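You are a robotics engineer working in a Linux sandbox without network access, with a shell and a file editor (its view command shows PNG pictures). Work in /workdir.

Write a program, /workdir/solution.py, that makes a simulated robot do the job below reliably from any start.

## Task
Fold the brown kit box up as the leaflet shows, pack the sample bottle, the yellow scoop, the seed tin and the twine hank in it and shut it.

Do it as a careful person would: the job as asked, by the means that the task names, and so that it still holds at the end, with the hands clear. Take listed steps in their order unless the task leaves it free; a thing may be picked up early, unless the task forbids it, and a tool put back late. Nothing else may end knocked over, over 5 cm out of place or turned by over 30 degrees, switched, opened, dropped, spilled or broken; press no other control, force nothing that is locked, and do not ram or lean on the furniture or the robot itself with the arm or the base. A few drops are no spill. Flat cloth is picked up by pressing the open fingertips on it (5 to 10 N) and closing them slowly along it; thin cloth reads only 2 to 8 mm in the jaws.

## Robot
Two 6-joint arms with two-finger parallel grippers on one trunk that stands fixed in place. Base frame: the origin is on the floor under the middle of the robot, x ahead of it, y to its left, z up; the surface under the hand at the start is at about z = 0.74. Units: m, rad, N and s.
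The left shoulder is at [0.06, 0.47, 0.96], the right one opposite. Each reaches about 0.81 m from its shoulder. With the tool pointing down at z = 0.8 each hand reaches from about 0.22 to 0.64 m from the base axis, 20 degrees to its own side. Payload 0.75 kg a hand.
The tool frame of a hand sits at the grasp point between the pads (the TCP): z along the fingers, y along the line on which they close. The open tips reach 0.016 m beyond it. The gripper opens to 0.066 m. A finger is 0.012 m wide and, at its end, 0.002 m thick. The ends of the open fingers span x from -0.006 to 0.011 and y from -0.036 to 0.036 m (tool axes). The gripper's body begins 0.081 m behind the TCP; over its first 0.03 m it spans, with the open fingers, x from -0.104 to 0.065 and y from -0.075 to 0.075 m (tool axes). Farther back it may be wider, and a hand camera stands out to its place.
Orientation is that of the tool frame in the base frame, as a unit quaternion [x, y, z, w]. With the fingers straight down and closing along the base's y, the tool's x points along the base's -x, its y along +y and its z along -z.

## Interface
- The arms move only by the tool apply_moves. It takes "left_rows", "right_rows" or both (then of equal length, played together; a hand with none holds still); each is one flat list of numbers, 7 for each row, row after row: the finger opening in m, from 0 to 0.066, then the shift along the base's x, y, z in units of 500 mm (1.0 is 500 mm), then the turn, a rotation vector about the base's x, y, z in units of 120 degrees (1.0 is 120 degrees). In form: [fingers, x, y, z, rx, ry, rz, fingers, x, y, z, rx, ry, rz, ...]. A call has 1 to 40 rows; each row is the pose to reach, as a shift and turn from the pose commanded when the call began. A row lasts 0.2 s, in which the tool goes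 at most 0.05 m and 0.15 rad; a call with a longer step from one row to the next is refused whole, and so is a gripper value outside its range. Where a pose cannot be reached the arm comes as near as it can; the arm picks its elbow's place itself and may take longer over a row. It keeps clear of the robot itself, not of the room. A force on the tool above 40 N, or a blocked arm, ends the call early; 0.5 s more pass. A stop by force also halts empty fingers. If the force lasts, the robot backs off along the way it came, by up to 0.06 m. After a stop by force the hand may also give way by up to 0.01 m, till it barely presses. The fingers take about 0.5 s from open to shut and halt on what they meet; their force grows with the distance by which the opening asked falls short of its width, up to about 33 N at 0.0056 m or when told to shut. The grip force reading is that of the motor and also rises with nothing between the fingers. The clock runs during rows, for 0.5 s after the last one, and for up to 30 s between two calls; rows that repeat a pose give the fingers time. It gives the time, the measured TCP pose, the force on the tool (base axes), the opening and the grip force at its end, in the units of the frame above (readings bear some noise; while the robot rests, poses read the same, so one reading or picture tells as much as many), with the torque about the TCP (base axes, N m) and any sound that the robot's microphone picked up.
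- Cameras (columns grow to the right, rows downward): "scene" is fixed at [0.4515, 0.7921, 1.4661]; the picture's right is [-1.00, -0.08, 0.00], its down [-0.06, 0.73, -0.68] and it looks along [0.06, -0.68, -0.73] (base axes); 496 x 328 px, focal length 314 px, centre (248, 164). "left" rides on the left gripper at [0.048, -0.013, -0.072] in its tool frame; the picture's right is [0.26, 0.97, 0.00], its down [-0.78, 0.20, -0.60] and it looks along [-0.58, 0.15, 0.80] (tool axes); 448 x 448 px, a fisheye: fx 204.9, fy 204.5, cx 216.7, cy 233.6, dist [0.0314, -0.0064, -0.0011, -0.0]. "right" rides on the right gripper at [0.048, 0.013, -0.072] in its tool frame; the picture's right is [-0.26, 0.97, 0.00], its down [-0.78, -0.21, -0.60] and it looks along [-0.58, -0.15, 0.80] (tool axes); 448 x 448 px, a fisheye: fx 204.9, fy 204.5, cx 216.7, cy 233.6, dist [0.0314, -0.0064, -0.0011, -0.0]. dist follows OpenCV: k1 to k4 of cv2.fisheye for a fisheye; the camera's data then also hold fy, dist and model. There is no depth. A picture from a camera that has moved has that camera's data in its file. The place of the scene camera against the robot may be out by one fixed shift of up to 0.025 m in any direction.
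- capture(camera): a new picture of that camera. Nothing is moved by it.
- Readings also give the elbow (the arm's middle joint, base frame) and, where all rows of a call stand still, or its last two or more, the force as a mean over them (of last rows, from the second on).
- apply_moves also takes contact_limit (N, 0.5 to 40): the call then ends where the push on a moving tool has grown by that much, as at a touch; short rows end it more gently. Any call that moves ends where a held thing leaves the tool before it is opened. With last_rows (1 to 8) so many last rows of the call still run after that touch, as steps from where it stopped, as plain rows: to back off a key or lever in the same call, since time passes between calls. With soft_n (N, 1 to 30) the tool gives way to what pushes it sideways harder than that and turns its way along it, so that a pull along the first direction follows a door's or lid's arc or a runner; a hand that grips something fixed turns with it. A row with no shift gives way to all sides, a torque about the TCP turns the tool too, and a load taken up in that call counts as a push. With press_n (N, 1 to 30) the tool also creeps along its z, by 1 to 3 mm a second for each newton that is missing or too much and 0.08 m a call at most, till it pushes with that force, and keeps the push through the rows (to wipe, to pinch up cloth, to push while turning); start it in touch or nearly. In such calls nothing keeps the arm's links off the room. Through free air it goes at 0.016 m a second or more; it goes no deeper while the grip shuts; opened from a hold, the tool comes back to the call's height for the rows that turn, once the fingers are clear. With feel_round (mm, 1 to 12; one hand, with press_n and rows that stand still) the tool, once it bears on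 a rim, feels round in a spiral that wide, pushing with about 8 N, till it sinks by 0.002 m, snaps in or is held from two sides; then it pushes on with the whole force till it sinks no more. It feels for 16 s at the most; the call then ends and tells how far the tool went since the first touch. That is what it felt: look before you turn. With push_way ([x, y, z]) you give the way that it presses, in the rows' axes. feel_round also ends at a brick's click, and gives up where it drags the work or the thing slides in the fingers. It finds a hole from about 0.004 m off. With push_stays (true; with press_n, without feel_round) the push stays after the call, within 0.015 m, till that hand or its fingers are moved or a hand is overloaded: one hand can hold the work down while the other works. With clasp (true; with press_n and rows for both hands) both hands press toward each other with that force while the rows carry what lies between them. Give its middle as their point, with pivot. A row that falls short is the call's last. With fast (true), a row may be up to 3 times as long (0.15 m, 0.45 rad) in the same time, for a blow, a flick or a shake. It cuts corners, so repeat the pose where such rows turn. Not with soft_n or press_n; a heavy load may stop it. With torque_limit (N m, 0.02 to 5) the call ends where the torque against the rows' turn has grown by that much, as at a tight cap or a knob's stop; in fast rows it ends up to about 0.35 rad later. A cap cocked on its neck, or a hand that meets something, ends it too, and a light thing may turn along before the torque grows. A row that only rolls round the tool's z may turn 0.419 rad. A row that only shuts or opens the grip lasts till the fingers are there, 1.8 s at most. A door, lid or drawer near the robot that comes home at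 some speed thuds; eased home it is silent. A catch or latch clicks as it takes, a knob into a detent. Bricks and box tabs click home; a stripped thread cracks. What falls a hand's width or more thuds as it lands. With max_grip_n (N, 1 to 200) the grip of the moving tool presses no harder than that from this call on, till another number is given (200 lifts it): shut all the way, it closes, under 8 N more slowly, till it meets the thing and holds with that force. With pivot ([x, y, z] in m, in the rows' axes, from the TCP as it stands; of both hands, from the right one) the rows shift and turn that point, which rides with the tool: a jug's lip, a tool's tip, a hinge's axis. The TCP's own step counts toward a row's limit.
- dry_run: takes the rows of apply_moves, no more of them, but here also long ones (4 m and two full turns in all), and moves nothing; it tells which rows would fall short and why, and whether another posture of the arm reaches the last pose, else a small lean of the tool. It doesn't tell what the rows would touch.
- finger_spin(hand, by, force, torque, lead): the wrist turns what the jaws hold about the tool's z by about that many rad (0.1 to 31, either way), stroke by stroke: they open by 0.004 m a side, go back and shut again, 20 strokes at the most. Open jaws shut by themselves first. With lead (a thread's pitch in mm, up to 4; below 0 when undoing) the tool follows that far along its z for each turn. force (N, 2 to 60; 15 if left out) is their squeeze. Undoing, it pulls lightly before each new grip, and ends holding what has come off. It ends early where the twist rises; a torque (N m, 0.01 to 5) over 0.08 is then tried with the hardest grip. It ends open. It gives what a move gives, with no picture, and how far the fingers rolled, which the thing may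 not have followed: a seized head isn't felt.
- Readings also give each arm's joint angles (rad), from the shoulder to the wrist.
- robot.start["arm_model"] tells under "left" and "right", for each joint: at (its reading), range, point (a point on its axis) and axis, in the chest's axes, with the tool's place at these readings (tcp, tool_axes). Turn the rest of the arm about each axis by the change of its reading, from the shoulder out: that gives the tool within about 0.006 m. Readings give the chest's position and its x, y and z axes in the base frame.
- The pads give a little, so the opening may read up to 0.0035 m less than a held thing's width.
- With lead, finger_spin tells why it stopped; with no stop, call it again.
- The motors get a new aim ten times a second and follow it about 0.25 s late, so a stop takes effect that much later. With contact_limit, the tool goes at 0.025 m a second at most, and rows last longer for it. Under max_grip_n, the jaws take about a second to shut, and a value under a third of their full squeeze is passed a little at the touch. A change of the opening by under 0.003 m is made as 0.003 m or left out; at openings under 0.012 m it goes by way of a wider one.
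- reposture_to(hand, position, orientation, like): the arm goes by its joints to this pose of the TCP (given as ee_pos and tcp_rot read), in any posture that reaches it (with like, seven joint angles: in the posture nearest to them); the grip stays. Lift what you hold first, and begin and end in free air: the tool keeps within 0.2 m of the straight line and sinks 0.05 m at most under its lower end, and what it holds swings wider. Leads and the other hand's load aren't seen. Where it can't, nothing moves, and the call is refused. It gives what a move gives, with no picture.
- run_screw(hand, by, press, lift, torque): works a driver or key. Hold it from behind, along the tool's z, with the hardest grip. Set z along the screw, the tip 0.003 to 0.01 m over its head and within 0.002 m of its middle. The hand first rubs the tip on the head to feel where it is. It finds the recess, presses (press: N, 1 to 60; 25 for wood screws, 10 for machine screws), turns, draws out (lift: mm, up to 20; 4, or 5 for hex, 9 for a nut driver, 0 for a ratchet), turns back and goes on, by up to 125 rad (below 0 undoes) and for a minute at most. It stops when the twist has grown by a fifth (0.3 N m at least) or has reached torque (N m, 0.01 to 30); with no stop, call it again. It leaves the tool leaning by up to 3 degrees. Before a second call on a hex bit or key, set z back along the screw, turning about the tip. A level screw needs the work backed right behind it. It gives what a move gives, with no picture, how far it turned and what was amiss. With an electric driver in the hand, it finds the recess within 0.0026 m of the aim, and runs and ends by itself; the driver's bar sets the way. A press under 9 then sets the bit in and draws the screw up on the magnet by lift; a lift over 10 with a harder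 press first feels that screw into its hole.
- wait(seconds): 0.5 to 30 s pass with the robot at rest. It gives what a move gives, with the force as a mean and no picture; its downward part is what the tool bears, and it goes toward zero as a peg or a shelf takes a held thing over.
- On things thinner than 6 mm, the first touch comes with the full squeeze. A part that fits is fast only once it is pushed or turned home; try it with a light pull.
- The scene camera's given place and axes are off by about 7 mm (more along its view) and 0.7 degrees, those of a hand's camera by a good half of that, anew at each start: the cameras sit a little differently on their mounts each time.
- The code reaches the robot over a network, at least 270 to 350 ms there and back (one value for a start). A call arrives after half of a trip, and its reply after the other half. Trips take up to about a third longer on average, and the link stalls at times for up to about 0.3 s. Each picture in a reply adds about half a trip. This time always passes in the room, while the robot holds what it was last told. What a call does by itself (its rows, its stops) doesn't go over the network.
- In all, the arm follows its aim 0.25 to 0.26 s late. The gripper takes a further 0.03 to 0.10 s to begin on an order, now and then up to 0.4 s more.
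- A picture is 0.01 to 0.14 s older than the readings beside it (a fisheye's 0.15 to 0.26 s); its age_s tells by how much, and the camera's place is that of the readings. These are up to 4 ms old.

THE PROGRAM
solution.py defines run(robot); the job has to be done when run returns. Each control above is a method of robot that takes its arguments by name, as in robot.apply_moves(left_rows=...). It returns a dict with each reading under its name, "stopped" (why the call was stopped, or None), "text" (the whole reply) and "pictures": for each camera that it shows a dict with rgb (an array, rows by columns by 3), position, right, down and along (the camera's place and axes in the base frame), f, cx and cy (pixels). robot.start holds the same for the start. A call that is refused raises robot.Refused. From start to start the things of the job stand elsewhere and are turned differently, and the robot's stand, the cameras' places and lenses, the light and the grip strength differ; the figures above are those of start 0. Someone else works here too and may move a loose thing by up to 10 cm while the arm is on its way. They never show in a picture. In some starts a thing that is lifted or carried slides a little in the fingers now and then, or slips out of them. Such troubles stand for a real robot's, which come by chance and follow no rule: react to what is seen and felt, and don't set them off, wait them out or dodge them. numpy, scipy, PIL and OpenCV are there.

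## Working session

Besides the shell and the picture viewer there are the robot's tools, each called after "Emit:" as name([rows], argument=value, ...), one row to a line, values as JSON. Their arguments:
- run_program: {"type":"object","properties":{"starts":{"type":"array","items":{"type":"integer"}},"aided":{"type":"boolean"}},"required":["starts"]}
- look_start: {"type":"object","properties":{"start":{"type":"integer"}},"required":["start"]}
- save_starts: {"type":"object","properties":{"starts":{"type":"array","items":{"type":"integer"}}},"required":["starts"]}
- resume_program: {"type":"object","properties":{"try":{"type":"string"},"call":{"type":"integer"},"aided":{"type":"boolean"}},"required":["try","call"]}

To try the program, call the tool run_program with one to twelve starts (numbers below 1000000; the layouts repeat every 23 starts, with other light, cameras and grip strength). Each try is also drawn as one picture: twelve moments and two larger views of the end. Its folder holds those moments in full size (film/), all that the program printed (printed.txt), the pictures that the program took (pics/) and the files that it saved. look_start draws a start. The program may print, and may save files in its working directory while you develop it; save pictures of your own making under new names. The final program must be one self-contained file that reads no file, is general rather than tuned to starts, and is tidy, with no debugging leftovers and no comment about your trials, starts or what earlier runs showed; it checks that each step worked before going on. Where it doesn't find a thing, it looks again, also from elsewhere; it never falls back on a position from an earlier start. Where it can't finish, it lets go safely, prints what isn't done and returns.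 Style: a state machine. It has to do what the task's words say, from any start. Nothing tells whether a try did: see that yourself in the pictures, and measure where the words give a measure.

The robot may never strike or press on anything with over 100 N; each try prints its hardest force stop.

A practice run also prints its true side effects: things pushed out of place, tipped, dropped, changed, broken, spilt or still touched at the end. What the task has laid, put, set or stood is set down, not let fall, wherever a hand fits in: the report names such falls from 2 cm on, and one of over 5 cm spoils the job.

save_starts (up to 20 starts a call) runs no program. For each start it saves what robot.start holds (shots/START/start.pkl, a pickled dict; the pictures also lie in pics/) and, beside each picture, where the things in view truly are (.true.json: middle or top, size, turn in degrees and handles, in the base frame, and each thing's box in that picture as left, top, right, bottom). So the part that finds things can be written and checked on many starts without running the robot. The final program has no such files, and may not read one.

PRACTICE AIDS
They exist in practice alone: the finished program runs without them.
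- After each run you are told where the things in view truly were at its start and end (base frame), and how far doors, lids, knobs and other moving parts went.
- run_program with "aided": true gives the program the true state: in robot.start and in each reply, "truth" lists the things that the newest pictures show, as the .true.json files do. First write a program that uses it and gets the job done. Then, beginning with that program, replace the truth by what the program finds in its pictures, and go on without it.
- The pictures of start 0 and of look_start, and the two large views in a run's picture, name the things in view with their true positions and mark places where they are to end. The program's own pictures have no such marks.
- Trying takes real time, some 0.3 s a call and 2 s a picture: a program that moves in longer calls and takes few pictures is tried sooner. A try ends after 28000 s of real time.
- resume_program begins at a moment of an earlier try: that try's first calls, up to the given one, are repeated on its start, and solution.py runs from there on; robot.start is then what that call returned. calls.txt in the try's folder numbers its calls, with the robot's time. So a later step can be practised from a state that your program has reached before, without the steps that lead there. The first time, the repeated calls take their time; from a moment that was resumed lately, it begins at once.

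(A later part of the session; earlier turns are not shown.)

```bash
cd /workdir && cat src/d_fold.py
```

```text
# ------------------------------------------------------------------------------------------------ folding
SIDES, WINGS = ('right side', 'left side'), ('right wing', 'left wing')
FRONT_EARS, BACK_EARS = ('right front ear', 'left front ear'), ('right back ear', 'left back ear')

# A fold's crease and length; the squeeze, the inward push and the angle to bend it to, each for the first lift and
# for later ones; the angle that it should keep, and how far from the crease the fingertip presses at most.
Fold = namedtuple('Fold', 'hinge out length squeeze inward end keep far')
FOLDS = {'inner': Fold((0, -109.5), (0, -1), 46.5, (12, 6), (12, 4), (55, 102), 38, 20),
         'front': Fold((0, -66.5), (0, -1), 46, (11, 9), (11, 7), (42, 88), 35, 26),
         'flap': Fold((30, 232.5), (0, 1), 35, (14, 7), (13, 7), (46, 92), 36, 40),
         **{n: Fold(PANELS[n].hinge, PANELS[n].out, 43.5, (10.5, 6), (7, 6), (42, 140), 62, 26) for n in SIDES},
         **{n: Fold(PANELS[n].hinge, PANELS[n].out, 34.2, (11, 6), (7, 6), (42, 164), 85, 38) for n in WINGS}}
PP = dict(N=21, N2=18, N3=15, w=0.0006, b=0.3)


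def bend(box, name):
    """A fold's angle; the inner wall's counts with that of the narrow wall top on which it hangs."""
    return box[name] + (box['top'] if name == 'inner' else 0)


def kept(angle):
    """The angle that a crease springs back to."""
    return max(0, 0.58 * angle - 6.5)


def stepped(openings, last):
    """The jaws only make steps of over 3 mm, so an opening is kept till the next differs by that much."""
    out = []
    for opening in openings:
        last = opening if abs(opening - last) > 3.1 else last
        out.append(last)
    return out


def pinch_reach(cut):
    return [cut.aim((-u, z), tilt, gap) for u, z, tilt, gap in
            ((18, 60, 0, 66), (18, 3, -3, 66), (18, 3, 18, 58), (22, 3, 34, 48), (45, 3, 50, 28))]


def ease(cell, centres, yaws, name):
    """How well the left arm works at a fold, for boxes at these places: up to 1, and under 0 where it cannot."""
    fold, shoulder = FOLDS[name], complex(*cell.left.shoulder[:2])
    hinge, out = centres + spin(yaws) * complex(*fold.hinge), spin(yaws) * complex(*fold.out)
    edge, wrist, radius = hinge + out * (fold.length + 4), hinge - out * 170, abs(hinge - shoulder)
    across = np.degrees(abs(np.angle(out / (hinge - shoulder))))
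    return np.min([(radius - 300) / 90, (560 - radius) / 70, (hinge.real - 310) / 20, (545 - hinge.imag) / 20,
                   (across - 52) / 35, 0.3 + (165 - across) / 45, (edge.real - 305) / 15, (545 - edge.imag) / 15,
                   (575 - abs(wrist - shoulder)) / 70, (abs(wrist - shoulder) - 240) / 50, (wrist.real - 270) / 30,
                   (660 - wrist.real) / 30, np.ones_like(radius)], 0)


def arrange(cell, names):
    """Moves the box, if need be, to where one of these folds can be worked well, and tells which."""
    box = cell.box
    has_wall = max(box[side] for side in SIDES) > 60

    def margin(name, centre, yaw):
        cuts = (Section(*FOLDS[name][:2], facing, centre, yaw) for facing in (1, -1))
        return max(cell.left.margin(pinch_reach(cut)) for cut in cuts)

    x, y, turn = (a.ravel() for a in np.meshgrid(np.arange(330, 570, 10), np.arange(160, 530, 10),
                                                 np.arange(-175, 176, 5) if has_wall else 0))
    centres, yaws = np.r_[box.centre, x + 1j * y], box.yaw + np.r_[0, turn]
    eases = np.array([ease(cell, centres, yaws, name) for name in names])
    merit = eases.max(0) + 0.3 * (eases.min(0) > 0.6) - abs(yaws - box.yaw) / 600 - abs(centres - box.centre) / 1000
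    merit[0] += 0.4 if has_wall or max(box[side] for side in SIDES) < 8 else 1
    order = np.argsort(-merit)[:12000]
    order = order[(order == 0) | cell.has_room(centres[order], yaws[order])]
    for k in [*order[:150], *order[150:6000:15], 0]:
        name = names[eases[:, k].argmax()]
        if margin(name, centres[k], yaws[k]) < (0.14 if k else 0.06):
            continue
        if k and has_wall:
            plan = cell.plan_carry(centres[k], yaws[k])
            if plan is None:
                continue
            cell.carry(*plan)
        elif k:
            cell.drag(centres[k])
        return name
    raise Trouble('no place where the fold can be reached')


class Pinch:
    """Folds a panel up with the left hand: one fingertip presses on the card inside the crease, the other finger
    bites the panel's edge, and the hand rolls about the first."""
    Row = namedtuple('Row', 'angle tilt gap')
    FLAT = 9
    skews = {}  # for each fold, how much more the hand seems to be tilted than it is

    def __init__(self, cell, name):
        self.cell, self.hand, self.box, self.name, self.fold = cell, cell.left, cell.box, name, FOLDS[name]
        self.cut = cell.section(*self.fold[:2], pinch_reach)
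        self.depth, self.tilt, self.skew, self.rows = 0, 0, self.skews.get(name.replace('front', 'inner'), 0), []

    @property
    def angle(self):
        return bend(self.box, self.name)

    def outline(self, angle):
        """The panel's outer face; the front wall's includes the wall top."""
        links = [(43, angle), (7, angle + self.box['top'])] if self.name == 'front' else [(self.fold.length, angle)]
        joint, points = np.array([0, 1.5]), []
        for length, a in links:
            points += [joint + heading(a) * s + heading(a - 90) * 1.5 for s in np.linspace(0, length, int(length) + 2)]
            joint = joint + heading(a) * length
        return np.array(points)

    def room(self, far):
        return min(OPEN - 2.7 - self.outline(min(self.angle, 90))[:, 0].max(), far)

    def row(self, angle, tilt):
        face = self.outline(angle) + [self.depth, -3]
        touched = face @ heading(tilt + 90) > -0.3
        touched[-1] = True
        return self.Row(angle, tilt, (face @ heading(tilt))[touched].max())

    def lean(self, angle, bite):
        """The tilt at which the panel's edge lies so far up the outer finger."""
        edge = self.outline(min(angle, 110))[-1] + [self.depth, -3]
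        tilt = bearing(edge) - math.degrees(math.asin(min(bite / np.linalg.norm(edge), 1))) + max(0, angle - 110) * 0.6
        return min(tilt, 50, max(12, bearing(self.outline(angle)[-10] + [self.depth, -3])) if angle > 100 else 50)

    def aim(self, tilt, gap, z=3, **how):
        return self.cut.aim((-self.depth, z), tilt + self.skew, gap, **how)

    def level(self, gap):
        """The tilt at which the outer fingertip just clears the table while the inner one stands on the card."""
        return -math.degrees((THICK - 0.45) / gap)

    def hover(self, far):
        hand, box = self.hand, self.box

        def above():
            self.cut.follow(box)
            self.depth, height = self.room(far), max(25, self.outline(self.angle)[-1, 1] + 15)
            if self.name == 'front':
                edge = wall_point(box['front'], box['top'], box['inner'], 42)
                self.depth, height = min(self.depth, 58 - max(edge[0], 0)), max(edge[1] + 25, 70)
            return self.aim(0, OPEN, height)

        self.cell.approach(hand, above)
        way = [above(), self.aim(0, OPEN, 9 + 21 * sin(self.angle) * (self.name == 'front'))]
        self.depth = self.room(far)
        hand.go(*way, self.aim(0, OPEN, 8, rows=1 + 3 * (self.name == 'front')), speed=14)

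    def land(self, far):
        self.cut.follow(self.box)
        self.depth, self.tilt, self.rows = self.room(far), self.level(OPEN) + 1.2, []
        self.hand.go(self.aim(self.tilt, OPEN, 8), self.aim(self.tilt, OPEN), self.aim(self.tilt, OPEN, down=16, rows=2),
                     HOLD, speed=8)
        self.cell.look(self.hand)
        self.cut.follow(self.box)
        u, z = self.cut.tips(self.hand)[0]
        if abs(z - 3) > 6 or u > -5:
            raise Trouble('the fingertip missed the card')
        self.depth = -u
        self.anchor(OPEN)

    def anchor(self, gap):
        """Takes the inner fingertip's place as the pivot. Where it has drifted, it has taken the box along."""
        hand, cut, before = self.hand, self.cut, self.cut.origin
        tip = hand.fingertips()[::cut.facing][0]
        hand.displace(tip - hand.aim.p - hand.aim.R @ (TIPS - [0, cut.facing * gap / 2, 0]))
        cut.origin = tip + cut.out * self.depth - UP * THICK
        if self.rows and not self.cell.pin:
            self.box.moved(self.box.centre + complex(*(cut.origin - before)[:2]), self.box.yaw, 3)

    def rock(self, tip, span):
        """Stands on one fingertip, and tells how high that seems to be."""
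        point = (-self.depth, THICK) if tip == INNER else (OPEN - self.depth, 0)
        self.hand.go(self.cut.aim(point, self.skew + self.level(OPEN) - tip * span, OPEN, tip, down=14, rows=3), HOLD)
        return self.cut.tips(self.hand)[tip == OUTER][1], self.cut.tilt(self.hand)

    def feel_table(self):
        """Rocks from the card to the table: the heights at which the fingertips touch tell the hand's true tilt."""
        for span in (1.4,) if self.name in self.skews else (4, 1.2):
            rise, turn = np.subtract(self.rock(OUTER, span), self.rock(INNER, span))
            self.skew = self.skews[self.name] = math.degrees((rise + THICK) / (OPEN + 170 * math.radians(turn)))

    def bite(self):
        """Shuts on the edge of a panel that lies nearly flat, as low down as can be. Tells whether it has hold."""
        hand, fold, edge = self.hand, self.fold, self.outline(max(self.angle, 0))[:, 0].max()
        gap = min(self.depth + edge, OPEN - 3.1)
        if self.name != 'front':
            self.feel_table()
            hand.go(self.aim(self.level(gap), gap, down=PP['N'], inward=fold.inward[0], rows=2), HOLD)
            self.tilt = 2 * self.level(gap) + self.skew - self.cut.tilt(hand)
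        hand.go(self.aim(self.tilt, gap, down=PP['N'], inward=fold.inward[0]), Aim(grip=gap - 9), HOLD, grip_n=fold.squeeze[0])
        if hand.squeeze < 0.6 * fold.squeeze[0] or hand.gap - edge < 1:
            return False
        self.depth = hand.gap - edge + 1
        self.anchor(hand.gap + 1)
        return True

    def roll_up(self, start, angles):
        """Rolls through these angles, the jaws asked to shut further than the panel lets them."""
        fold, (first, bite, extra) = self.fold, start
        rows = [self.row(a, self.lean(a, bite + np.clip((a - 55) * 0.12, 0, max(0, 14 - bite)))
                         + extra * max(0, 1 - (a - first) / 70)) for a in angles]
        deep = first > self.FLAT
        grips = stepped([min(row.gap - (np.interp(row.angle, [65, 100], [6, 3]) if deep else 11), self.hand.aim.grip)
                         for row in rows], self.hand.aim.grip)
        downs = np.interp(angles, [20, 55, 90], [PP['N'], PP['N2'], PP['N3']])
        aims = [self.aim(row.tilt, row.gap, grip=grip, down=down, inward=np.interp(row.angle, [130, 160], [fold.inward[deep], 1.5]))
                for row, grip, down in zip(rows, grips, downs)]
        self.hand.go(aims[0], *([Aim(rows=3)] if deep and not self.rows else []), *aims[1:], grip_n=fold.squeeze[deep])
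        self.rows += rows
        self.anchor(rows[-1].gap)

    def lift(self):
        """Bends the panel as far as its bite allows: a flat one only so far that it can be taken deeper next time."""
        first = max(0, float(self.angle))
        bite = self.outline(first)[-1, 1]
        start = first, bite, max(self.tilt - self.lean(first, bite), -20) if first < 60 else 0
        end = self.fold.end[first > self.FLAT]
        angles = [first - 2.5 * (first > 12)]
        while angles[-1] < end:
            angles.append(min(end, angles[-1] + (2.5 if angles[-1] < min(first + 25, 50) else 4.5 if angles[-1] < 70 else 7)))
        for stage in np.split(angles[1:], np.searchsorted(angles[1:], [a for a in (22, 56, 85, 115) if first + 8 < a < end - 12])):
            self.roll_up(start, stage)
            if first <= self.FLAT and self.hand.squeeze < 3 and stage[-1] < end:
                self.rows = []
                break
        return first > self.FLAT

    def lower(self):
        """Lets the panel back slowly, for one that snaps back loses its fold; then opens."""
        tilt, gap = self.cut.tilt(self.hand) - self.skew, self.hand.gap
        rows = [row for row in self.rows if not self.hand.unsure or row.tilt < tilt - 1]
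        rest = kept(rows[-1].angle) if rows else 0
        rows = [row for row in rows[-2::-1] if row.angle > rest - 2]
        rows = [row for k, row in enumerate(rows) if row.angle > 70 or row.angle < rest + 8 or k % 2]
        grips = stepped([max(row.gap - 3, gap - 4) for row in rows], self.hand.aim.grip)
        way = [self.aim(row.tilt, row.gap, grip=grip, down=10, inward=np.clip((row.angle - rest) / 4, 0, 2.5))
               for row, grip in zip(rows, grips)]
        tilt, gap = rows[-1][1:] if rows else (tilt, gap)
        level = self.level(OPEN)
        self.hand.go(*way, self.aim(tilt, gap, grip=gap + 5, down=4, rows=2),
                     self.aim(max(level, tilt - 8), min(OPEN, gap + 16), 6, rows=2),
                     self.aim(level, OPEN, 8, rows=2), *([HOLD] if rest < 30 else []), grip_n=FULL_GRIP)
        self.box.doubt(self.name, 0 if rest < 70 else 10, max(rest + 20, self.angle + 5))
        self.box.loosen([0, 1, 5], [4, 4, 2])
        return rest

    def leave(self):
        height = self.outline(90)[-1, 1] + 18 + 42 * (self.name == 'front')
        self.hand.go(self.aim(0, OPEN, height), self.cut.aim((-55, height + 65), 0, OPEN, MIDDLE), HOLD, speed=35)
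        self.cell.look(self.hand)

    def fold_up(self):
        self.hover(self.fold.far)
        for _ in range(6):
            self.land(self.fold.far)
            if self.angle <= self.FLAT and not self.bite():
                gap = self.hand.gap
                self.hand.go(self.aim(self.tilt, gap, grip=gap + 3, rows=2), self.aim(self.tilt, gap, 9, grip=gap + 3),
                             self.aim(0, OPEN, 9, rows=2), grip_n=FULL_GRIP)
                continue
            try:
                done = self.lift()
            except Stopped:
                done = True
            self.lower()
            if done or self.hand.unsure:
                break
            self.cell.look(self.hand)
        self.leave()

    def press_flat(self, hardest):
        """Bends a side wall right over and presses it down, so that it springs back only as far as upright."""
        hand, cut = self.hand, self.cut
        self.hover(54)
        self.land(54)
        first, down = self.angle, 21
        if first < self.fold.keep - 8:
            self.lower()
            self.leave()
            return False
        rows = [self.row(a, min(self.tilt + (a - first + 3) * 0.9, 46)) for a in np.linspace(first - 3, 135, 12)]
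        last = rows[-1]

        def pressing(angle, force, rows):
            point = tip + lever * (heading(angle) - heading(135))
            return cut.aim(point, np.interp(angle, [135, 142], [42, 16]), last.gap, OUTER, down=force,
                           inward=0.3 * force, rows=rows)

        try:
            for part in (rows[:6], rows[6:]):
                grips = stepped([row.gap - 1.5 for row in part], hand.aim.grip)
                hand.go(*(self.aim(row.tilt, row.gap, grip=grip, down=14, inward=2.5) for row, grip in zip(part, grips)))
                self.rows += part
                self.anchor(part[-1].gap)
            hand.go(HOLD)
        except Stopped:
            self.lower()
            self.leave()
            return False
        tip = cut.tips(hand)[1]
        lever = (tip - [0, 1.5]) @ heading(135)
        try:
            for angle in (143, 148, 151, 153, 154):
                hand.go(pressing(angle, down, 4), HOLD, turn=0.09)
                felt = np.linalg.norm(hand.force)
                if felt > hardest:
                    break
                down += min(10, hardest + 3 - felt)
        except Stopped:
            pass
        hand.go(pressing(146, 10, 3), pressing(138, 6, 2), self.aim(last.tilt, last.gap, down=8, inward=2, rows=2), turn=0.09)
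        self.rows.append(self.Row(152, 0, 0))
        self.lower()
        for ear in ('front ear', 'back ear'):
            self.box.doubt(self.name.replace('side', ear), -40, 5)
        self.leave()
        return True


def turn_ear(cell, name):
    """Takes an ear of an upright side by its faces and turns it well past square, so that it stays square."""
    hand, box = cell.left, cell.box
    sx, sy = np.sign(PANELS[name].hinge)
    first, side = box[name], box[PANELS[name].parent]

    def aim(angle, facing, grip, up=0, rows=1):
        along = np.array([-sx * sin(angle), sy * cos(angle), 0])
        lean = 38 / math.tan(math.radians(np.interp(angle, [min(first, 69), 70], [side, 89])))
        point = box.world(np.array([sx * (101.5 + lean), sy * 63.3, 29 + up]) + along * 35)
        return aim_at(point, tool_axes(facing * box.direction(along), -UP), grip=grip, rows=rows)

    def farthest(facing):
        angles = np.arange(first, 164, 4)
        margins = [hand.margin([aim(a, facing, 0) for a in np.linspace(first, end, 5)]) for end in angles]
        return max([-99] + [a for a, margin in zip(angles, margins) if margin > 0.05])

    facing = max((1, -1), key=farthest)
    end = min(163, farthest(facing) + 2)
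    if end < first + 20:
        raise Trouble('the ear is out of the wrist\'s reach')
    hand.travel(aim(first, facing, 26, 35), cell.headroom())
    cell.look(hand)
    first, rest = box[name], kept(end) + 3.5
    hand.go(aim(first, facing, 26, 35), aim(first, facing, 26), aim(first, facing, 0, rows=2), Aim(rows=3), speed=16, grip_n=12)
    if not 0.8 < hand.gap < 7:
        raise Trouble('the ear is not in the jaws')
    box.doubt(name, first, rest + 20)
    there, back = (np.linspace(a, b, int(abs(b - a) / 8) + 2) for a, b in ((first, end), (end, rest)))
    hand.go(*(aim(a, facing, 0) for a in there), HOLD, turn=0.14)
    hand.go(*(aim(a, facing, 0) for a in back), aim(rest, facing, 20, rows=3), aim(rest, facing, 20, 35), HOLD,
            turn=0.14, grip_n=FULL_GRIP)
    cell.look(hand)


def wall_point(front, top, inner, s):
    """A point on the inner wall's outer face, s from its crease, in the front wall's section."""
    whole = front + top + inner
    return [0, 1.5] + heading(front) * 43 + heading(front + top) * 7 + heading(whole) * s + heading(whole - 90) * 1.5


ROLLED = {'front': 89, 'top': 80, 'inner': 98}
LOCKED = {'front': 90, 'top': 85, 'inner': 94, **dict.fromkeys(SIDES + FRONT_EARS, 89.5)}


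class RollOver:
    """Stands the front wall up with the outer fingertip, sweeps the inner wall over the ears with the other, and
    brings its tabs home."""

    def __init__(self, cell):
        self.cell, self.hand, self.box = cell, cell.left, cell.box
        self.cut = cell.section((0, -66.5), (0, -1), lambda cut: [
            cut.aim(point, tilt, gap, OUTER) for point, tilt, gap in (((50, 95), 0, 66), ((3, 38), -60, 50), ((2, 5), 3, 10))])
        self.inward, self.down = 7, 2.5

    def aim(self, point, tilt, gap, bear=OUTER, more_in=0, more_down=0, **how):
        return self.cut.aim(point, tilt, gap, OUTER, inward=self.inward + more_in, down=self.down + more_down, bear=bear, **how)

    def trim(self, point, tilt, gap, bear=OUTER):
        """Corrects the pushes by how the wall stands and by the fingertip's height."""
        tip = self.cut.tips(self.hand)[1]
        self.inward += np.clip(0.45 * (87 - bearing(tip - [1.5, 1.5])), -3, 3)
        self.down += np.clip(0.6 * (tip[1] - point[1]), -4, 4)
        self.hand.go(self.aim(point, tilt, gap, bear))

    def sweep(self):
        hand, box, cut, aim = self.hand, self.box, self.cut, self.aim

        def outside(z):
            cut.follow(box)
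            reach = [wall_point(box['front'], box['top'], box['inner'], s)[0] for s in (0, 40)]
            return cut.aim((max(43 * cos(box['front']) + 2, *reach) + 8, z), 0, OPEN, OUTER)

        self.cell.approach(hand, lambda: outside(100))
        low = 43 * sin(box['front']) - 7
        hand.go(outside(100), outside(low))
        touch = cut.aim((low / math.tan(math.radians(box['front'])) + 3, low), 0, OPEN, OUTER, inward=1)
        hand.go(touch, aim((3, 37), 0, OPEN, rows=8), HOLD, speed=8)
        self.trim((3, 37), 0, OPEN)
        hand.go(aim((3, 38), -60, OPEN), HOLD)
        self.trim((3, 38), -60, OPEN)
        hand.go(aim((3, 38), -60, 38, rows=3))
        self.inward, self.down = self.inward - 1, self.down + 4
        hand.go(aim((3, 37), -35, 38, more_down=-2), aim((2.2, 36), -16, 39, 0), HOLD, speed=8)
        self.trim((2.2, 36), -16, 39, 0)
        self.inward, self.down = self.inward - 2, self.down + 2
        hand.go(aim((2.2, 32), -6, 35, -0.4), aim((2.2, 26), 0, 29, -0.6, rows=3), HOLD, speed=8)
        self.trim((2.2, 26), 0, 29, -0.6)
        hand.go(aim((2.2, 21), 2, 20, -0.6, -1, grip=17, rows=3), aim((2.2, 19), 3, 11, -0.4, -2, -1, grip=0, rows=4), HOLD,
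                grip_n=FULL_GRIP)

    def squeeze_home(self):
        """The tabs stand on the base short of their slots: a squeeze at the wall's foot pushes them in."""
        def aim(z, tilt, gap, inward, down, bear=-0.4, **how):
            return self.cut.aim((2.2, z), tilt, gap, OUTER, inward=inward, down=down, bear=bear, **how)

        self.hand.go(aim(self.cut.tips(self.hand)[1][1], 2, 27, 3, 2, rows=4), aim(3, 2, 27, 3, 12, rows=4), HOLD)
        self.hand.go(aim(3, 3, 27, 2, 5, rows=2), aim(3, 3, 18, -3, 3, grip=13, rows=3),
                     aim(3, 4, 10, -6, 3, INNER, grip=0, rows=4), HOLD)

    def seat(self):
        """The tabs hang over their slots: one fingertip holds the inner wall while the other presses on the ridge."""
        hand, cut, clicks = self.hand, self.cut, self.cell.clicks
        u, z = cut.tips(hand)[0]

        def aim(way, swing, rise, lean, gap=OPEN, outward=8, down=1, back=0, up=0, rows=1):
            level = cos(swing) * cut.out + sin(swing) * way * cut.along
            normal = sin(swing) * cut.out - cos(swing) * way * cut.along
            jaws, square = cos(rise) * level + sin(rise) * UP, sin(rise) * level - cos(rise) * UP
            x = cos(lean) * normal - sin(lean) * square
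            low = cut.origin + (u - back) * cut.out + (z + up) * UP - 5.1 * way * cut.along
            high, R = low + gap * jaws - 5.1 * x, tool_axes(-way * x, cos(lean) * square + sin(lean) * normal)
            p, hold, press = high - jaws * gap / 2 - R @ TIPS, (outward + down / 6) * cut.out, -down * (UP + cut.out / 6)
            return Aim(p, R, gap, rows, np.r_[hold + press, cross(low - p, hold) + cross(high - p, press)])

        over, on = (math.degrees(math.asin((height - z) / OPEN)) for height in (58, 49))
        swing = [(0, 0, 0), (0, 20, 0), (10, over - 3, 2), (30, over, 7), (50, over, 12), (66, over, 16), (76, over, 19)]
        way = max((1, -1), key=lambda way: hand.margin([aim(way, *angles) for angles in swing + [(84, 30, 19)]]))
        hand.go(aim(way, 0, 0, 0, 9, rows=2), aim(way, 0, 0, 0, rows=8), HOLD)
        hand.go(*(aim(way, *angles) for angles in swing[1:]), HOLD)
        turn = 76 + np.clip((cut.tips(hand)[1][0] + 3.5) / 0.9, -12, 12)
        hand.go(aim(way, turn, over, 19), HOLD)
        try:
            for down in (8, 20, 30):
                if self.cell.clicks == clicks:
                    hand.go(aim(way, turn, on, 19, down=down, up=-down / 12, rows=3), HOLD)
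        except Stopped:
            pass
        hand.go(aim(way, turn, on + 2, 19, outward=2, down=0, rows=4), aim(way, turn, over, 19, OPEN, 0, 0, 25, rows=3),
                aim(way, turn, 20, 0, OPEN, 0, 0, 25, 60), HOLD)

    def roll(self):
        hand, box, clicks = self.hand, self.box, self.cell.clicks
        try:
            self.sweep()
            if hand.gap > 13:
                self.squeeze_home()
            elif self.cell.clicks == clicks:
                self.seat()
            if hand.gap < 40:
                p, R = hand.pose()
                hand.go(Aim(p, R, 30, 4), Aim(p + UP * 20, R, 50, 3))
        finally:
            box.doubt('inner', 45, 130)
            sprung = [dict(choice, front=a) for choice in box.doubts['inner'][::3] for a in (38, 46, 54, 62)]
            box.doubts = {'front': [ROLLED] + sprung * (self.cell.clicks == clicks)}
            box.loosen([0, 1, 5], [5, 5, 2])
        hand.travel(self.cut.aim((-15, 110), 0, OPEN, MIDDLE), self.cell.headroom())
        self.cell.look(hand)


def press_ridge(cell):
    """Presses on the rolled front wall till its tabs click."""
    hand, box, clicks = cell.left, cell.box, cell.clicks
    cut = cell.section((0, -63), (1, 0), lambda cut: [cut.aim((0, 46), 0, OPEN, MIDDLE)])

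    def on(z, **how):
        cut.follow(box)
        return cut.aim((0, z), 0, OPEN, MIDDLE, **how)

    cell.approach(hand, lambda: on(85))
    hand.go(on(60), on(47, down=4), speed=10)
    try:
        for down in (12, 20, 27):
            if cell.clicks == clicks:
                hand.go(on(46, down=down, rows=2), HOLD)
    except Stopped:
        pass
    hand.go(on(48, rows=3), on(90), HOLD)
    cell.look(hand)
```

```bash
cd /workdir && cat src/g_job.py src/z_dev.py fk/n9.py fk/new.py
```

```text
# ------------------------------------------------------------------------------------------------ the job
class Job:
    """A state machine. Each state looks whether its step is done; if so it names the next state, else it works at the
    step once more and names itself. After trouble the hands are freed, the box is found again and the state goes on."""
    PATIENCE = 22

    def __init__(self, robot):
        self.cell = Cell(robot)
        self.box, self.packer = self.cell.box, Packer(self.cell)
        self.visits, self.tries = Counter(), Counter()
        self.clicks_before_roll = 0

    def lacking(self, names, limits):
        """Those of these creases that are not bent far enough; less is asked of one that has been worked more often."""
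        return [name for name in names if self.box[name] < limits[min(self.tries[name], len(limits) - 1)]]

    def turn_ears(self, ears):
        """Works on the first ear that is not in yet, and tells whether there was one."""
        out = self.lacking(ears, (79, 79, 79, 70))
        if out:
            self.cell.hold_down(BY_FLAP)
            self.tries[out[0]] += 1
            turn_ear(self.cell, out[0])
        return bool(out)

    def find_things(self):
        """find the blank and the goods board"""
        cell = self.cell
        cell.right.reposture(Aim(np.array([330, -310.0, 970]), DOWNWARD))
        cell.left.reposture(Aim(np.array([400, 260.0, 950]), about_z(-0.4) @ DOWNWARD))
        cell.look(cell.left, search=(170, 180, 14))
        cell.board = find_board(cell)
        return self.raise_sides

    def raise_sides(self):
        """fold both sides up"""
        low = self.lacking(SIDES, (180, 83, 80, 78, 74))
        if not low:
            return self.turn_front_ears
        name = arrange(self.cell, [name for name in low if self.box[name] > 8] or low)
        if self.box[name] < FOLDS[name].keep:
            Pinch(self.cell, name).fold_up()
        elif Pinch(self.cell, name).press_flat(33 + 4 * self.tries[name]):
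            self.tries[name] += 1
        return self.raise_sides

    def turn_front_ears(self):
        """fold the front ears in"""
        return self.turn_front_ears if self.turn_ears(FRONT_EARS) else self.raise_front

    def raise_front(self):
        """fold the front wall up"""
        if self.box['front'] >= FOLDS['front'].keep:
            return self.roll_over
        self.cell.hold_down(BY_FLAP)
        creased = bend(self.box, 'inner') >= FOLDS['inner'].keep or self.box['front'] > 10
        Pinch(self.cell, 'front' if creased else 'inner').fold_up()
        return self.raise_front

    def roll_over(self):
        """roll the inner wall over the ears till its tabs click"""
        cell, box = self.cell, self.box
        if box['front'] > 76:
            if cell.clicks > self.clicks_before_roll or self.tries['ridge'] > 2:
                box.lock(LOCKED)
                return self.turn_back_ears
            self.tries['ridge'] += 1
            press_ridge(cell)
        elif box['front'] < FOLDS['front'].keep - 4:
            return self.raise_front
        else:
            cell.hold_down(BY_FLAP)
            self.clicks_before_roll = cell.clicks
            RollOver(cell).roll()
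        return self.roll_over

    def turn_back_ears(self):
        """fold the back ears in"""
        return self.turn_back_ears if self.turn_ears(BACK_EARS) else self.raise_wings

    def raise_wings(self):
        """fold the lid's wings up"""
        self.cell.let_go()
        low = self.lacking(WINGS, (85, 85, 84, 83, 82, 80, 78))
        if not low:
            return self.raise_flap
        name = arrange(self.cell, [name for name in low if self.box[name] > 8] or low)
        self.tries[name] += 1
        Pinch(self.cell, name).fold_up()
        return self.raise_wings

    def raise_flap(self):
        """fold the lid's flap up"""
        if self.box['flap'] >= FOLDS['flap'].keep:
            return self.raise_back
        self.cell.hold_down(BY_RIDGE)
        Pinch(self.cell, 'flap').fold_up()
        return self.raise_flap

    def raise_back(self):
        """fold the back wall up"""
        if self.box['back'] >= 24:
            self.cell.let_go()
            return self.pack
        self.cell.hold_down(BY_RIDGE)
        raise_back(self.cell)
        return self.raise_back

    def pack(self):
        """pack the goods"""
        if len(self.packer.packed) == len(GOODS) and self.packer.all_in():
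            return self.shut_lid
        self.packer.move_one()
        return self.pack

    def shut_lid(self):
        """shut the lid"""
        if slope(self.box) < 3:
            return None
        if slope(self.box) > 45:
            self.cell.hold_down(BY_RIDGE)
        Shutting(self.cell).shut()
        return self.shut_lid

    def recover(self, trouble):
        cell = self.cell
        for _ in range(3):
            try:
                cell.rise(cell.left)
                if isinstance(trouble, Lost) or not cell.pin:
                    cell.park(cell.right)
                return cell.survey()
            except Trouble as again:
                trouble = again

    def run(self):
        state = self.find_things
        while state:
            self.visits[state.__name__] += 1
            if self.visits[state.__name__] > self.PATIENCE:
                print(f'Not done: could not {state.__doc__}, nor what follows it.')
                break
            try:
                state = state()
            except Trouble as trouble:
                self.recover(trouble)
        for arm in (self.cell.left, self.cell.right):
            try:
                self.cell.park(arm)
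            except Trouble:
                print(f'The {arm.name} hand could not be parked.')


def run(robot):
    Job(robot).run()


# ---- dev shim
import pickle,sys,time,traceback
np.set_printoptions(precision=1,suppress=True,linewidth=200)
_O=open('out.txt','w');_D=open('det.txt','w');LOG=[];TRUE={};SAID={};OPT={}
def det(*a,**k): print(*a,file=_D,flush=True,**k)
def log(*a): det(*a);print(*a,file=_O,flush=True)
TR={'front':'front wall','top':'wall top','inner':'inner wall','back':'back wall','lid':'lid','flap':'lid flap',**{n:n.replace('wing','lid wing') for n in PANELS if ' ' in n}}
def short(k): return ''.join(w[0] for w in k.split()) if ' ' in k else {'front':'F','top':'T','inner':'I','back':'B','lid':'L'}.get(k,k)
def take(r):
    names=[t['name'] for t in r.get('truth') or []]
    for t in r.get('truth') or []: TRUE[t['name'].replace('brown kit box ','')]=t
    if 'brown kit box' not in names and 'brown kit box inside top' in names:
        t=TRUE['inside top'];y=np.radians(t['yaw']);TRUE['brown kit box']=dict(centre=[t['centre'][0]+0.0015*np.sin(y),t['centre'][1]-0.0015*np.cos(y),0],yaw=t['yaw'],tilt=t.get('tilt',0))
class Tap:
    def __init__(s,r): s.r=r;s.n=0;s.start=r.start;s.Refused=r.Refused;take(r.start)
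    def __getattr__(s,k):
        def f(**a):
            if CELL[0].reply['clock']>OPT.get('cap',1700): raise SystemError('time cap')
            s.n+=1;r=getattr(s.r,k)(**a);take(r);s.last=r
            for l in r['text'].split('\n'):
                if not l.startswith(('clock','left','right','chest','stops so')) and k!='capture': (det if 'held thing' in l else log)('  !',l[:90])
            return r
        return f
def who(): return next(f.name for f in traceback.extract_stack()[::-1] if f.name not in('who','go','move','_move','look','glance','_observe','observe','travel','approach','_w'))
_view=Cell.view
def _v(s,arm):
    v=_view(s,arm);v.rec=dict(cam=arm.name,pic=v.lens,last={k:x for k,x in s.reply.items() if k not in('pictures','truth','text')},truth=s.robot.last.get('truth'),tag=who(),mount=s.mounts[arm],n=s.robot.n);LOG.append(v.rec);return v
Cell.view=_v
_obs=Box.observe
def truth(): return {k:TRUE[w]['now'] for k,w in TR.items() if w in TRUE}
def _observe(s,views,search,rocking=False):
    rec=views[0].rec;rec.update(tag=who(),x0=s.x.copy(),P0=s.P.copy(),doubts=dict(s.doubts),search=search,rocking=rocking,count=len(views),seen={a.name:p for a,p in s.seen_from.items()});t0=time.process_time();msg=''
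    try: _obs(s,views,search,rocking)
    except Lost: msg='LOST';raise
    finally:
        rec['x']=s.x.copy();now=truth();b=TRUE.get('brown kit box');e=''
        if b:
            d=s.centre-complex(*b['centre'][:2])*1000;e=f"d{d.real:.0f},{d.imag:.0f},{wrap(s.yaw-b['yaw']):.0f} t{b['tilt']}"
        else: now={k:s[k] for k in TR}
        ch=[f'{short(k)}={a:.0f}'+(f'({s[k]-a:+.0f})' if abs(s[k]-a)>3.5 else '') for k,a in now.items() if abs(a-SAID.get(k,0))>2.5 or abs(s[k]-a)>6];SAID.update(now)
        det(f" #{len(LOG)-1} {rec['tag']} {msg} {s.centre.real:.0f},{s.centre.imag:.0f},{wrap(s.yaw):.0f} {e}",*ch,f'{time.process_time()-t0:.1f}s')
Box.observe=_observe
_mv=Rig.move
def _move(s,paths,**k):
    try: _mv(s,paths,**k)
    finally:
        for a in paths:
            if who() in OPT.get('quiet',()): continue
            tips=[s.box.local(p) for p in a.fingertips()];e=a.pose()[0]-a.aim.p
            det(f"   c{s.robot.n} {who()} {a.name[0]}",*[f'{t[0]:.0f},{t[1]:.0f},{t[2]:.{int(t[2]<5)}f}' for t in tips],f"e{np.linalg.norm(e):.0f} F{np.linalg.norm(a.reading('contact_force')):.0f}/{a.reading('contact_force')[2]:.0f} g{a.gap:.1f}/{a.aim.grip:.0f}/{a.squeeze:.0f}",*([f'{short(k)}={x:.0f}' for k,x in truth().items() if k in('back','lid','flap')]+[OPT['lid']()] if OPT.get('lid') else []),OPT.get('more',str)())
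Rig.move=_move
def wrapped(owner,name):
    f=getattr(owner,name) if owner else globals()[name]
    def _w(*a,**k):
        c=CELL[0];t0=c.reply['clock'];n0=c.robot.n;before=dict(SAID);msg=''
        try: return f(*a,**k)
        except Trouble as t: msg=f'TROUBLE {t}'[:60];raise
        finally:
            what=getattr(a[0],'name','') or ' '.join(x for x in a[1:] if isinstance(x,str))
            if name in('fold_up','press_flat'): r=a[0].cut.origin-c.left.shoulder;what+=f' psi{abs(wrap(bearing(r)-bearing(a[0].cut.out))):.0f} r{np.hypot(*r[:2]):.0f}'
            if name in('squeeze','tuck','press','take_over'): before={k:x for k,x in before.items() if k not in('back','lid','flap')}
            if name=='put': msg+=inbox() if c.box.centre is not None and job_in_box(a) else ''
            if name=='squeeze': what+=f' {a[1]:.0f},{a[2]:.0f} p{a[0].push:.1f}'
            if name=='put': what+=' '+a[2].name[0]+str(tuple(a[3])).replace(' ','')
            if c.robot.n>n0 or msg: (det if name in('squeeze','hold_down','search') and not msg else log)(f"{name} {what} c{n0} t{t0:.0f}+{c.reply['clock']-t0:.0f}",*[f'{short(k)}={x:.0f}'+(f'({c.box[k]-x:+.0f})' if abs(c.box[k]-x)>3.5 else '') for k,x in SAID.items() if abs(x-before.get(k,0))>2.5],msg)
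    setattr(owner,name,_w) if owner else globals().__setitem__(name,_w)
for o,n in ((Pinch,'fold_up'),(Pinch,'press_flat'),(None,'turn_ear'),(RollOver,'roll'),(None,'press_ridge'),(Cell,'carry'),(Cell,'drag'),(Cell,'hold_down'),(Cell,'survey'),(Packer,'put'),(Packer,'search'),(None,'raise_back'),(Shutting,'push_over'),(Shutting,'take_over'),(Shutting,'squeeze'),(Shutting,'tuck'),(Shutting,'press')): wrapped(o,n)
_rec=Job.recover
def _recover(s,t): log('RECOVER',str(t)[:50]);_rec(s,t)
Job.recover=_recover
CELL=[]
def good_err(name,place):
    t=TRUE.get(name)
    if not t: return ''
    d=(place.centre-complex(*t['centre'][:2])*1000);return f"d{d.real:.0f},{d.imag:.0f},{wrap(place.yaw-t['yaw']):.0f} z{t['centre'][2]*1000:.0f} t{t.get('tilt')}"
_find=Thing.find
def _w(s,view,eye,near,reach,turn=180):
    l,p=_find(s,view,eye,near,reach,turn);name=next((n for n,g in GOODS.items() if g is s),'goods board')
    view.rec.setdefault('finds',[]).append((name,eye,tuple(near),reach,turn,l,tuple(p)));det(f" #{len(LOG)-1} {who()} {name[-6:]} {l:.2f} {p.centre.real:.0f},{p.centre.imag:.0f},{p.yaw:.0f},{p.floor:.0f} r{reach}",good_err(name,p));return l,p
Thing.find=_w
def inbox():
    b=TRUE.get('brown kit box');out=[]
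    for n in GOODS:
        if n in TRUE and b:
            t=TRUE[n];d=(complex(*t['centre'][:2])-complex(*b['centre'][:2]))*1000/spin(b['yaw']);out.append(f"{n[-4:]}:{d.real:.0f},{d.imag:.0f},{t['centre'][2]*1000-740:.0f},{wrap(2*(t['yaw']-b['yaw']))/2:.0f}")
    return ' '.join(out)
def job_in_box(a): return a[1] in a[0].places and a[0].places[a[1]].floor==TABLE+THICK
def setup(job): pass
def run(robot):
    job=Job(Tap(robot));CELL.append(job.cell)
    try: setup(job);job.run()
    except Exception: log(traceback.format_exc()[-700:])
    log('end',f"t{job.cell.reply['clock']:.0f}",*[f'{short(k)}={x:.0f}' for k,x in SAID.items() if abs(x)>3],inbox())
    pickle.dump(LOG,open('log.pkl','wb'))
# the roll-over from pre-creased states under random conditions
from n6 import *
CASES=[(42,0),(0,50),(23,25),(6,50),(38,6),(3,56)]
def one(a):
    P,seed=a;out=[];r=np.random.default_rng(seed+99);T,I=P.get('TI') or CASES[seed%6]
    with contextlib.redirect_stdout(io.StringIO()):
        lo=P.get('side',80);sets=dict(sideR=r.uniform(lo,lo+2),sideL=r.uniform(lo,lo+2),fearR=P.get('ear',86)+r.uniform(-2,2),fearL=P.get('ear',86)+r.uniform(-2,2),front=r.uniform(41,47),top=T,inner=I)
        G,job,cell=world(seed,PLACE['inner'][0],sets,P,film=P.get('film',0));f=G['fake'];G['WATCH']=['front','top','inner','fearR','sideR'];box=cell.box
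        if P.get('trace'): f.trace=lambda f:cell.robot.n in P['trace'] and G['det']('      ',G['OPT']['more'](),tips(G,cell))
        try:
            cell.hold_down(G['BY_FLAP']);c0=box.centre;G['RollOver'](cell).roll()
            if not f.clicked and box['front']>76: out.append('r');G['press_ridge'](cell)
        except G['Trouble'] as t: out.append('X')
    if P.get('show'): print(open('det.txt').read())
    if P.get('film'): f.sheet([((0,-55,35),0,0,130)],8,190,[x for x in f.frames if P['t'][0]<float(x[0])<P['t'][1]])
    a=f.angles();return f'{T}/{I}:'+''.join(out)+('ok' if f.clicked else f"F{a['front']:.0f}T{a['top']:.0f}I{a['inner']:.0f}")+'!'*f.stops,f.top,f.d.time,f.clicked
def study(sets,seeds=range(12)):
    with Pool(2) as pool:
        for P in sets:
            r=pool.map(one,[(P,s) for s in seeds],1)
            print(sum(x[3] for x in r),' '.join(f'[{s}]'+x[0] for s,x in zip(seeds,r) if not x[0].endswith(':ok')),f'F{np.mean([x[1] for x in r]):.0f} t{np.mean([x[2] for x in r]):.0f}',P,flush=True)
if __name__=='__main__': exec(sys.argv[1])
# runs the final-form program on the replica; the tracker is replaced by the truth
import os,sys,glob,re
sys.path.insert(0,'/workdir/fk')
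from base import load
OLD=load()
import numpy as np
class Refused(Exception): pass
class F2(OLD['Fake']):
    Refused=Refused
    def reply(s,stop=None):
        r=super().reply(stop)
        if s.clicked and not getattr(s,'told',0): s.told=1;r['text']+='\nheard: click, click'
        r['truth']=[dict(t,name=t['name'] if t['name']=='brown kit box' else t['name']) for t in r['truth']]
        return r
def make(tag='',extra=(),board=(450-250j,0),**kw):
    G={'__name__':'new'}
    os.makedirs(f'/workdir/fk/w{tag}',exist_ok=True);os.chdir(f'/workdir/fk/w{tag}')
    for f in sorted(glob.glob('/workdir/src/[a-g]_*.py'))+['/workdir/src/z_dev.py',*extra]: exec(compile(open(f).read(),f,'exec'),G)
    Cell,TRUE,TR=G['Cell'],G['TRUE'],G['TR']
    def look(s,*arms,search=None,rocking=False):
        s.robot.capture(camera=arms[0].name);b=TRUE['brown kit box'];box=s.box
        box.x[:2]=np.array(b['centre'][:2])*1000;box.x[5]+=G['wrap'](b['yaw']-box.x[5]);box.doubts={}
        now=G['truth']()
        for k,a in now.items(): box.x[6+G['NUMBER'][k]]=a+G.get('BIAS',{}).get(k,0)+G.get('NOISE',0)*s.robot.r.rng.normal()*(k in('back','lid','flap'))
        S=G['SAID'];ch=[f"{G['short'](k)}={a:.0f}" for k,a in now.items() if abs(a-S.get(k,0))>2.5];S.update(now)
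        G['det'](f" # {G['who']()} {box.centre.real:.0f},{box.centre.imag:.0f},{G['wrap'](box.yaw):.0f} t{b['tilt']}",*ch,s.robot.r.contacts())
        return True
    Cell.look=Cell.glance=look
    Cell.view=lambda s,arm:s.mounts.setdefault(arm,0)
    G['find_board']=lambda cell:G['Place'](*board,750)
    G['fake']=F2(**kw)
    G['OPT']['more']=lambda:' '.join(f'{k[0]}{a:.0f}' for k,a in G['fake'].angles().items() if k in G.get('WATCH',()))+' '+re.sub(r'\S+-Rf\S+ ?','',G['fake'].contacts())
    return G
```

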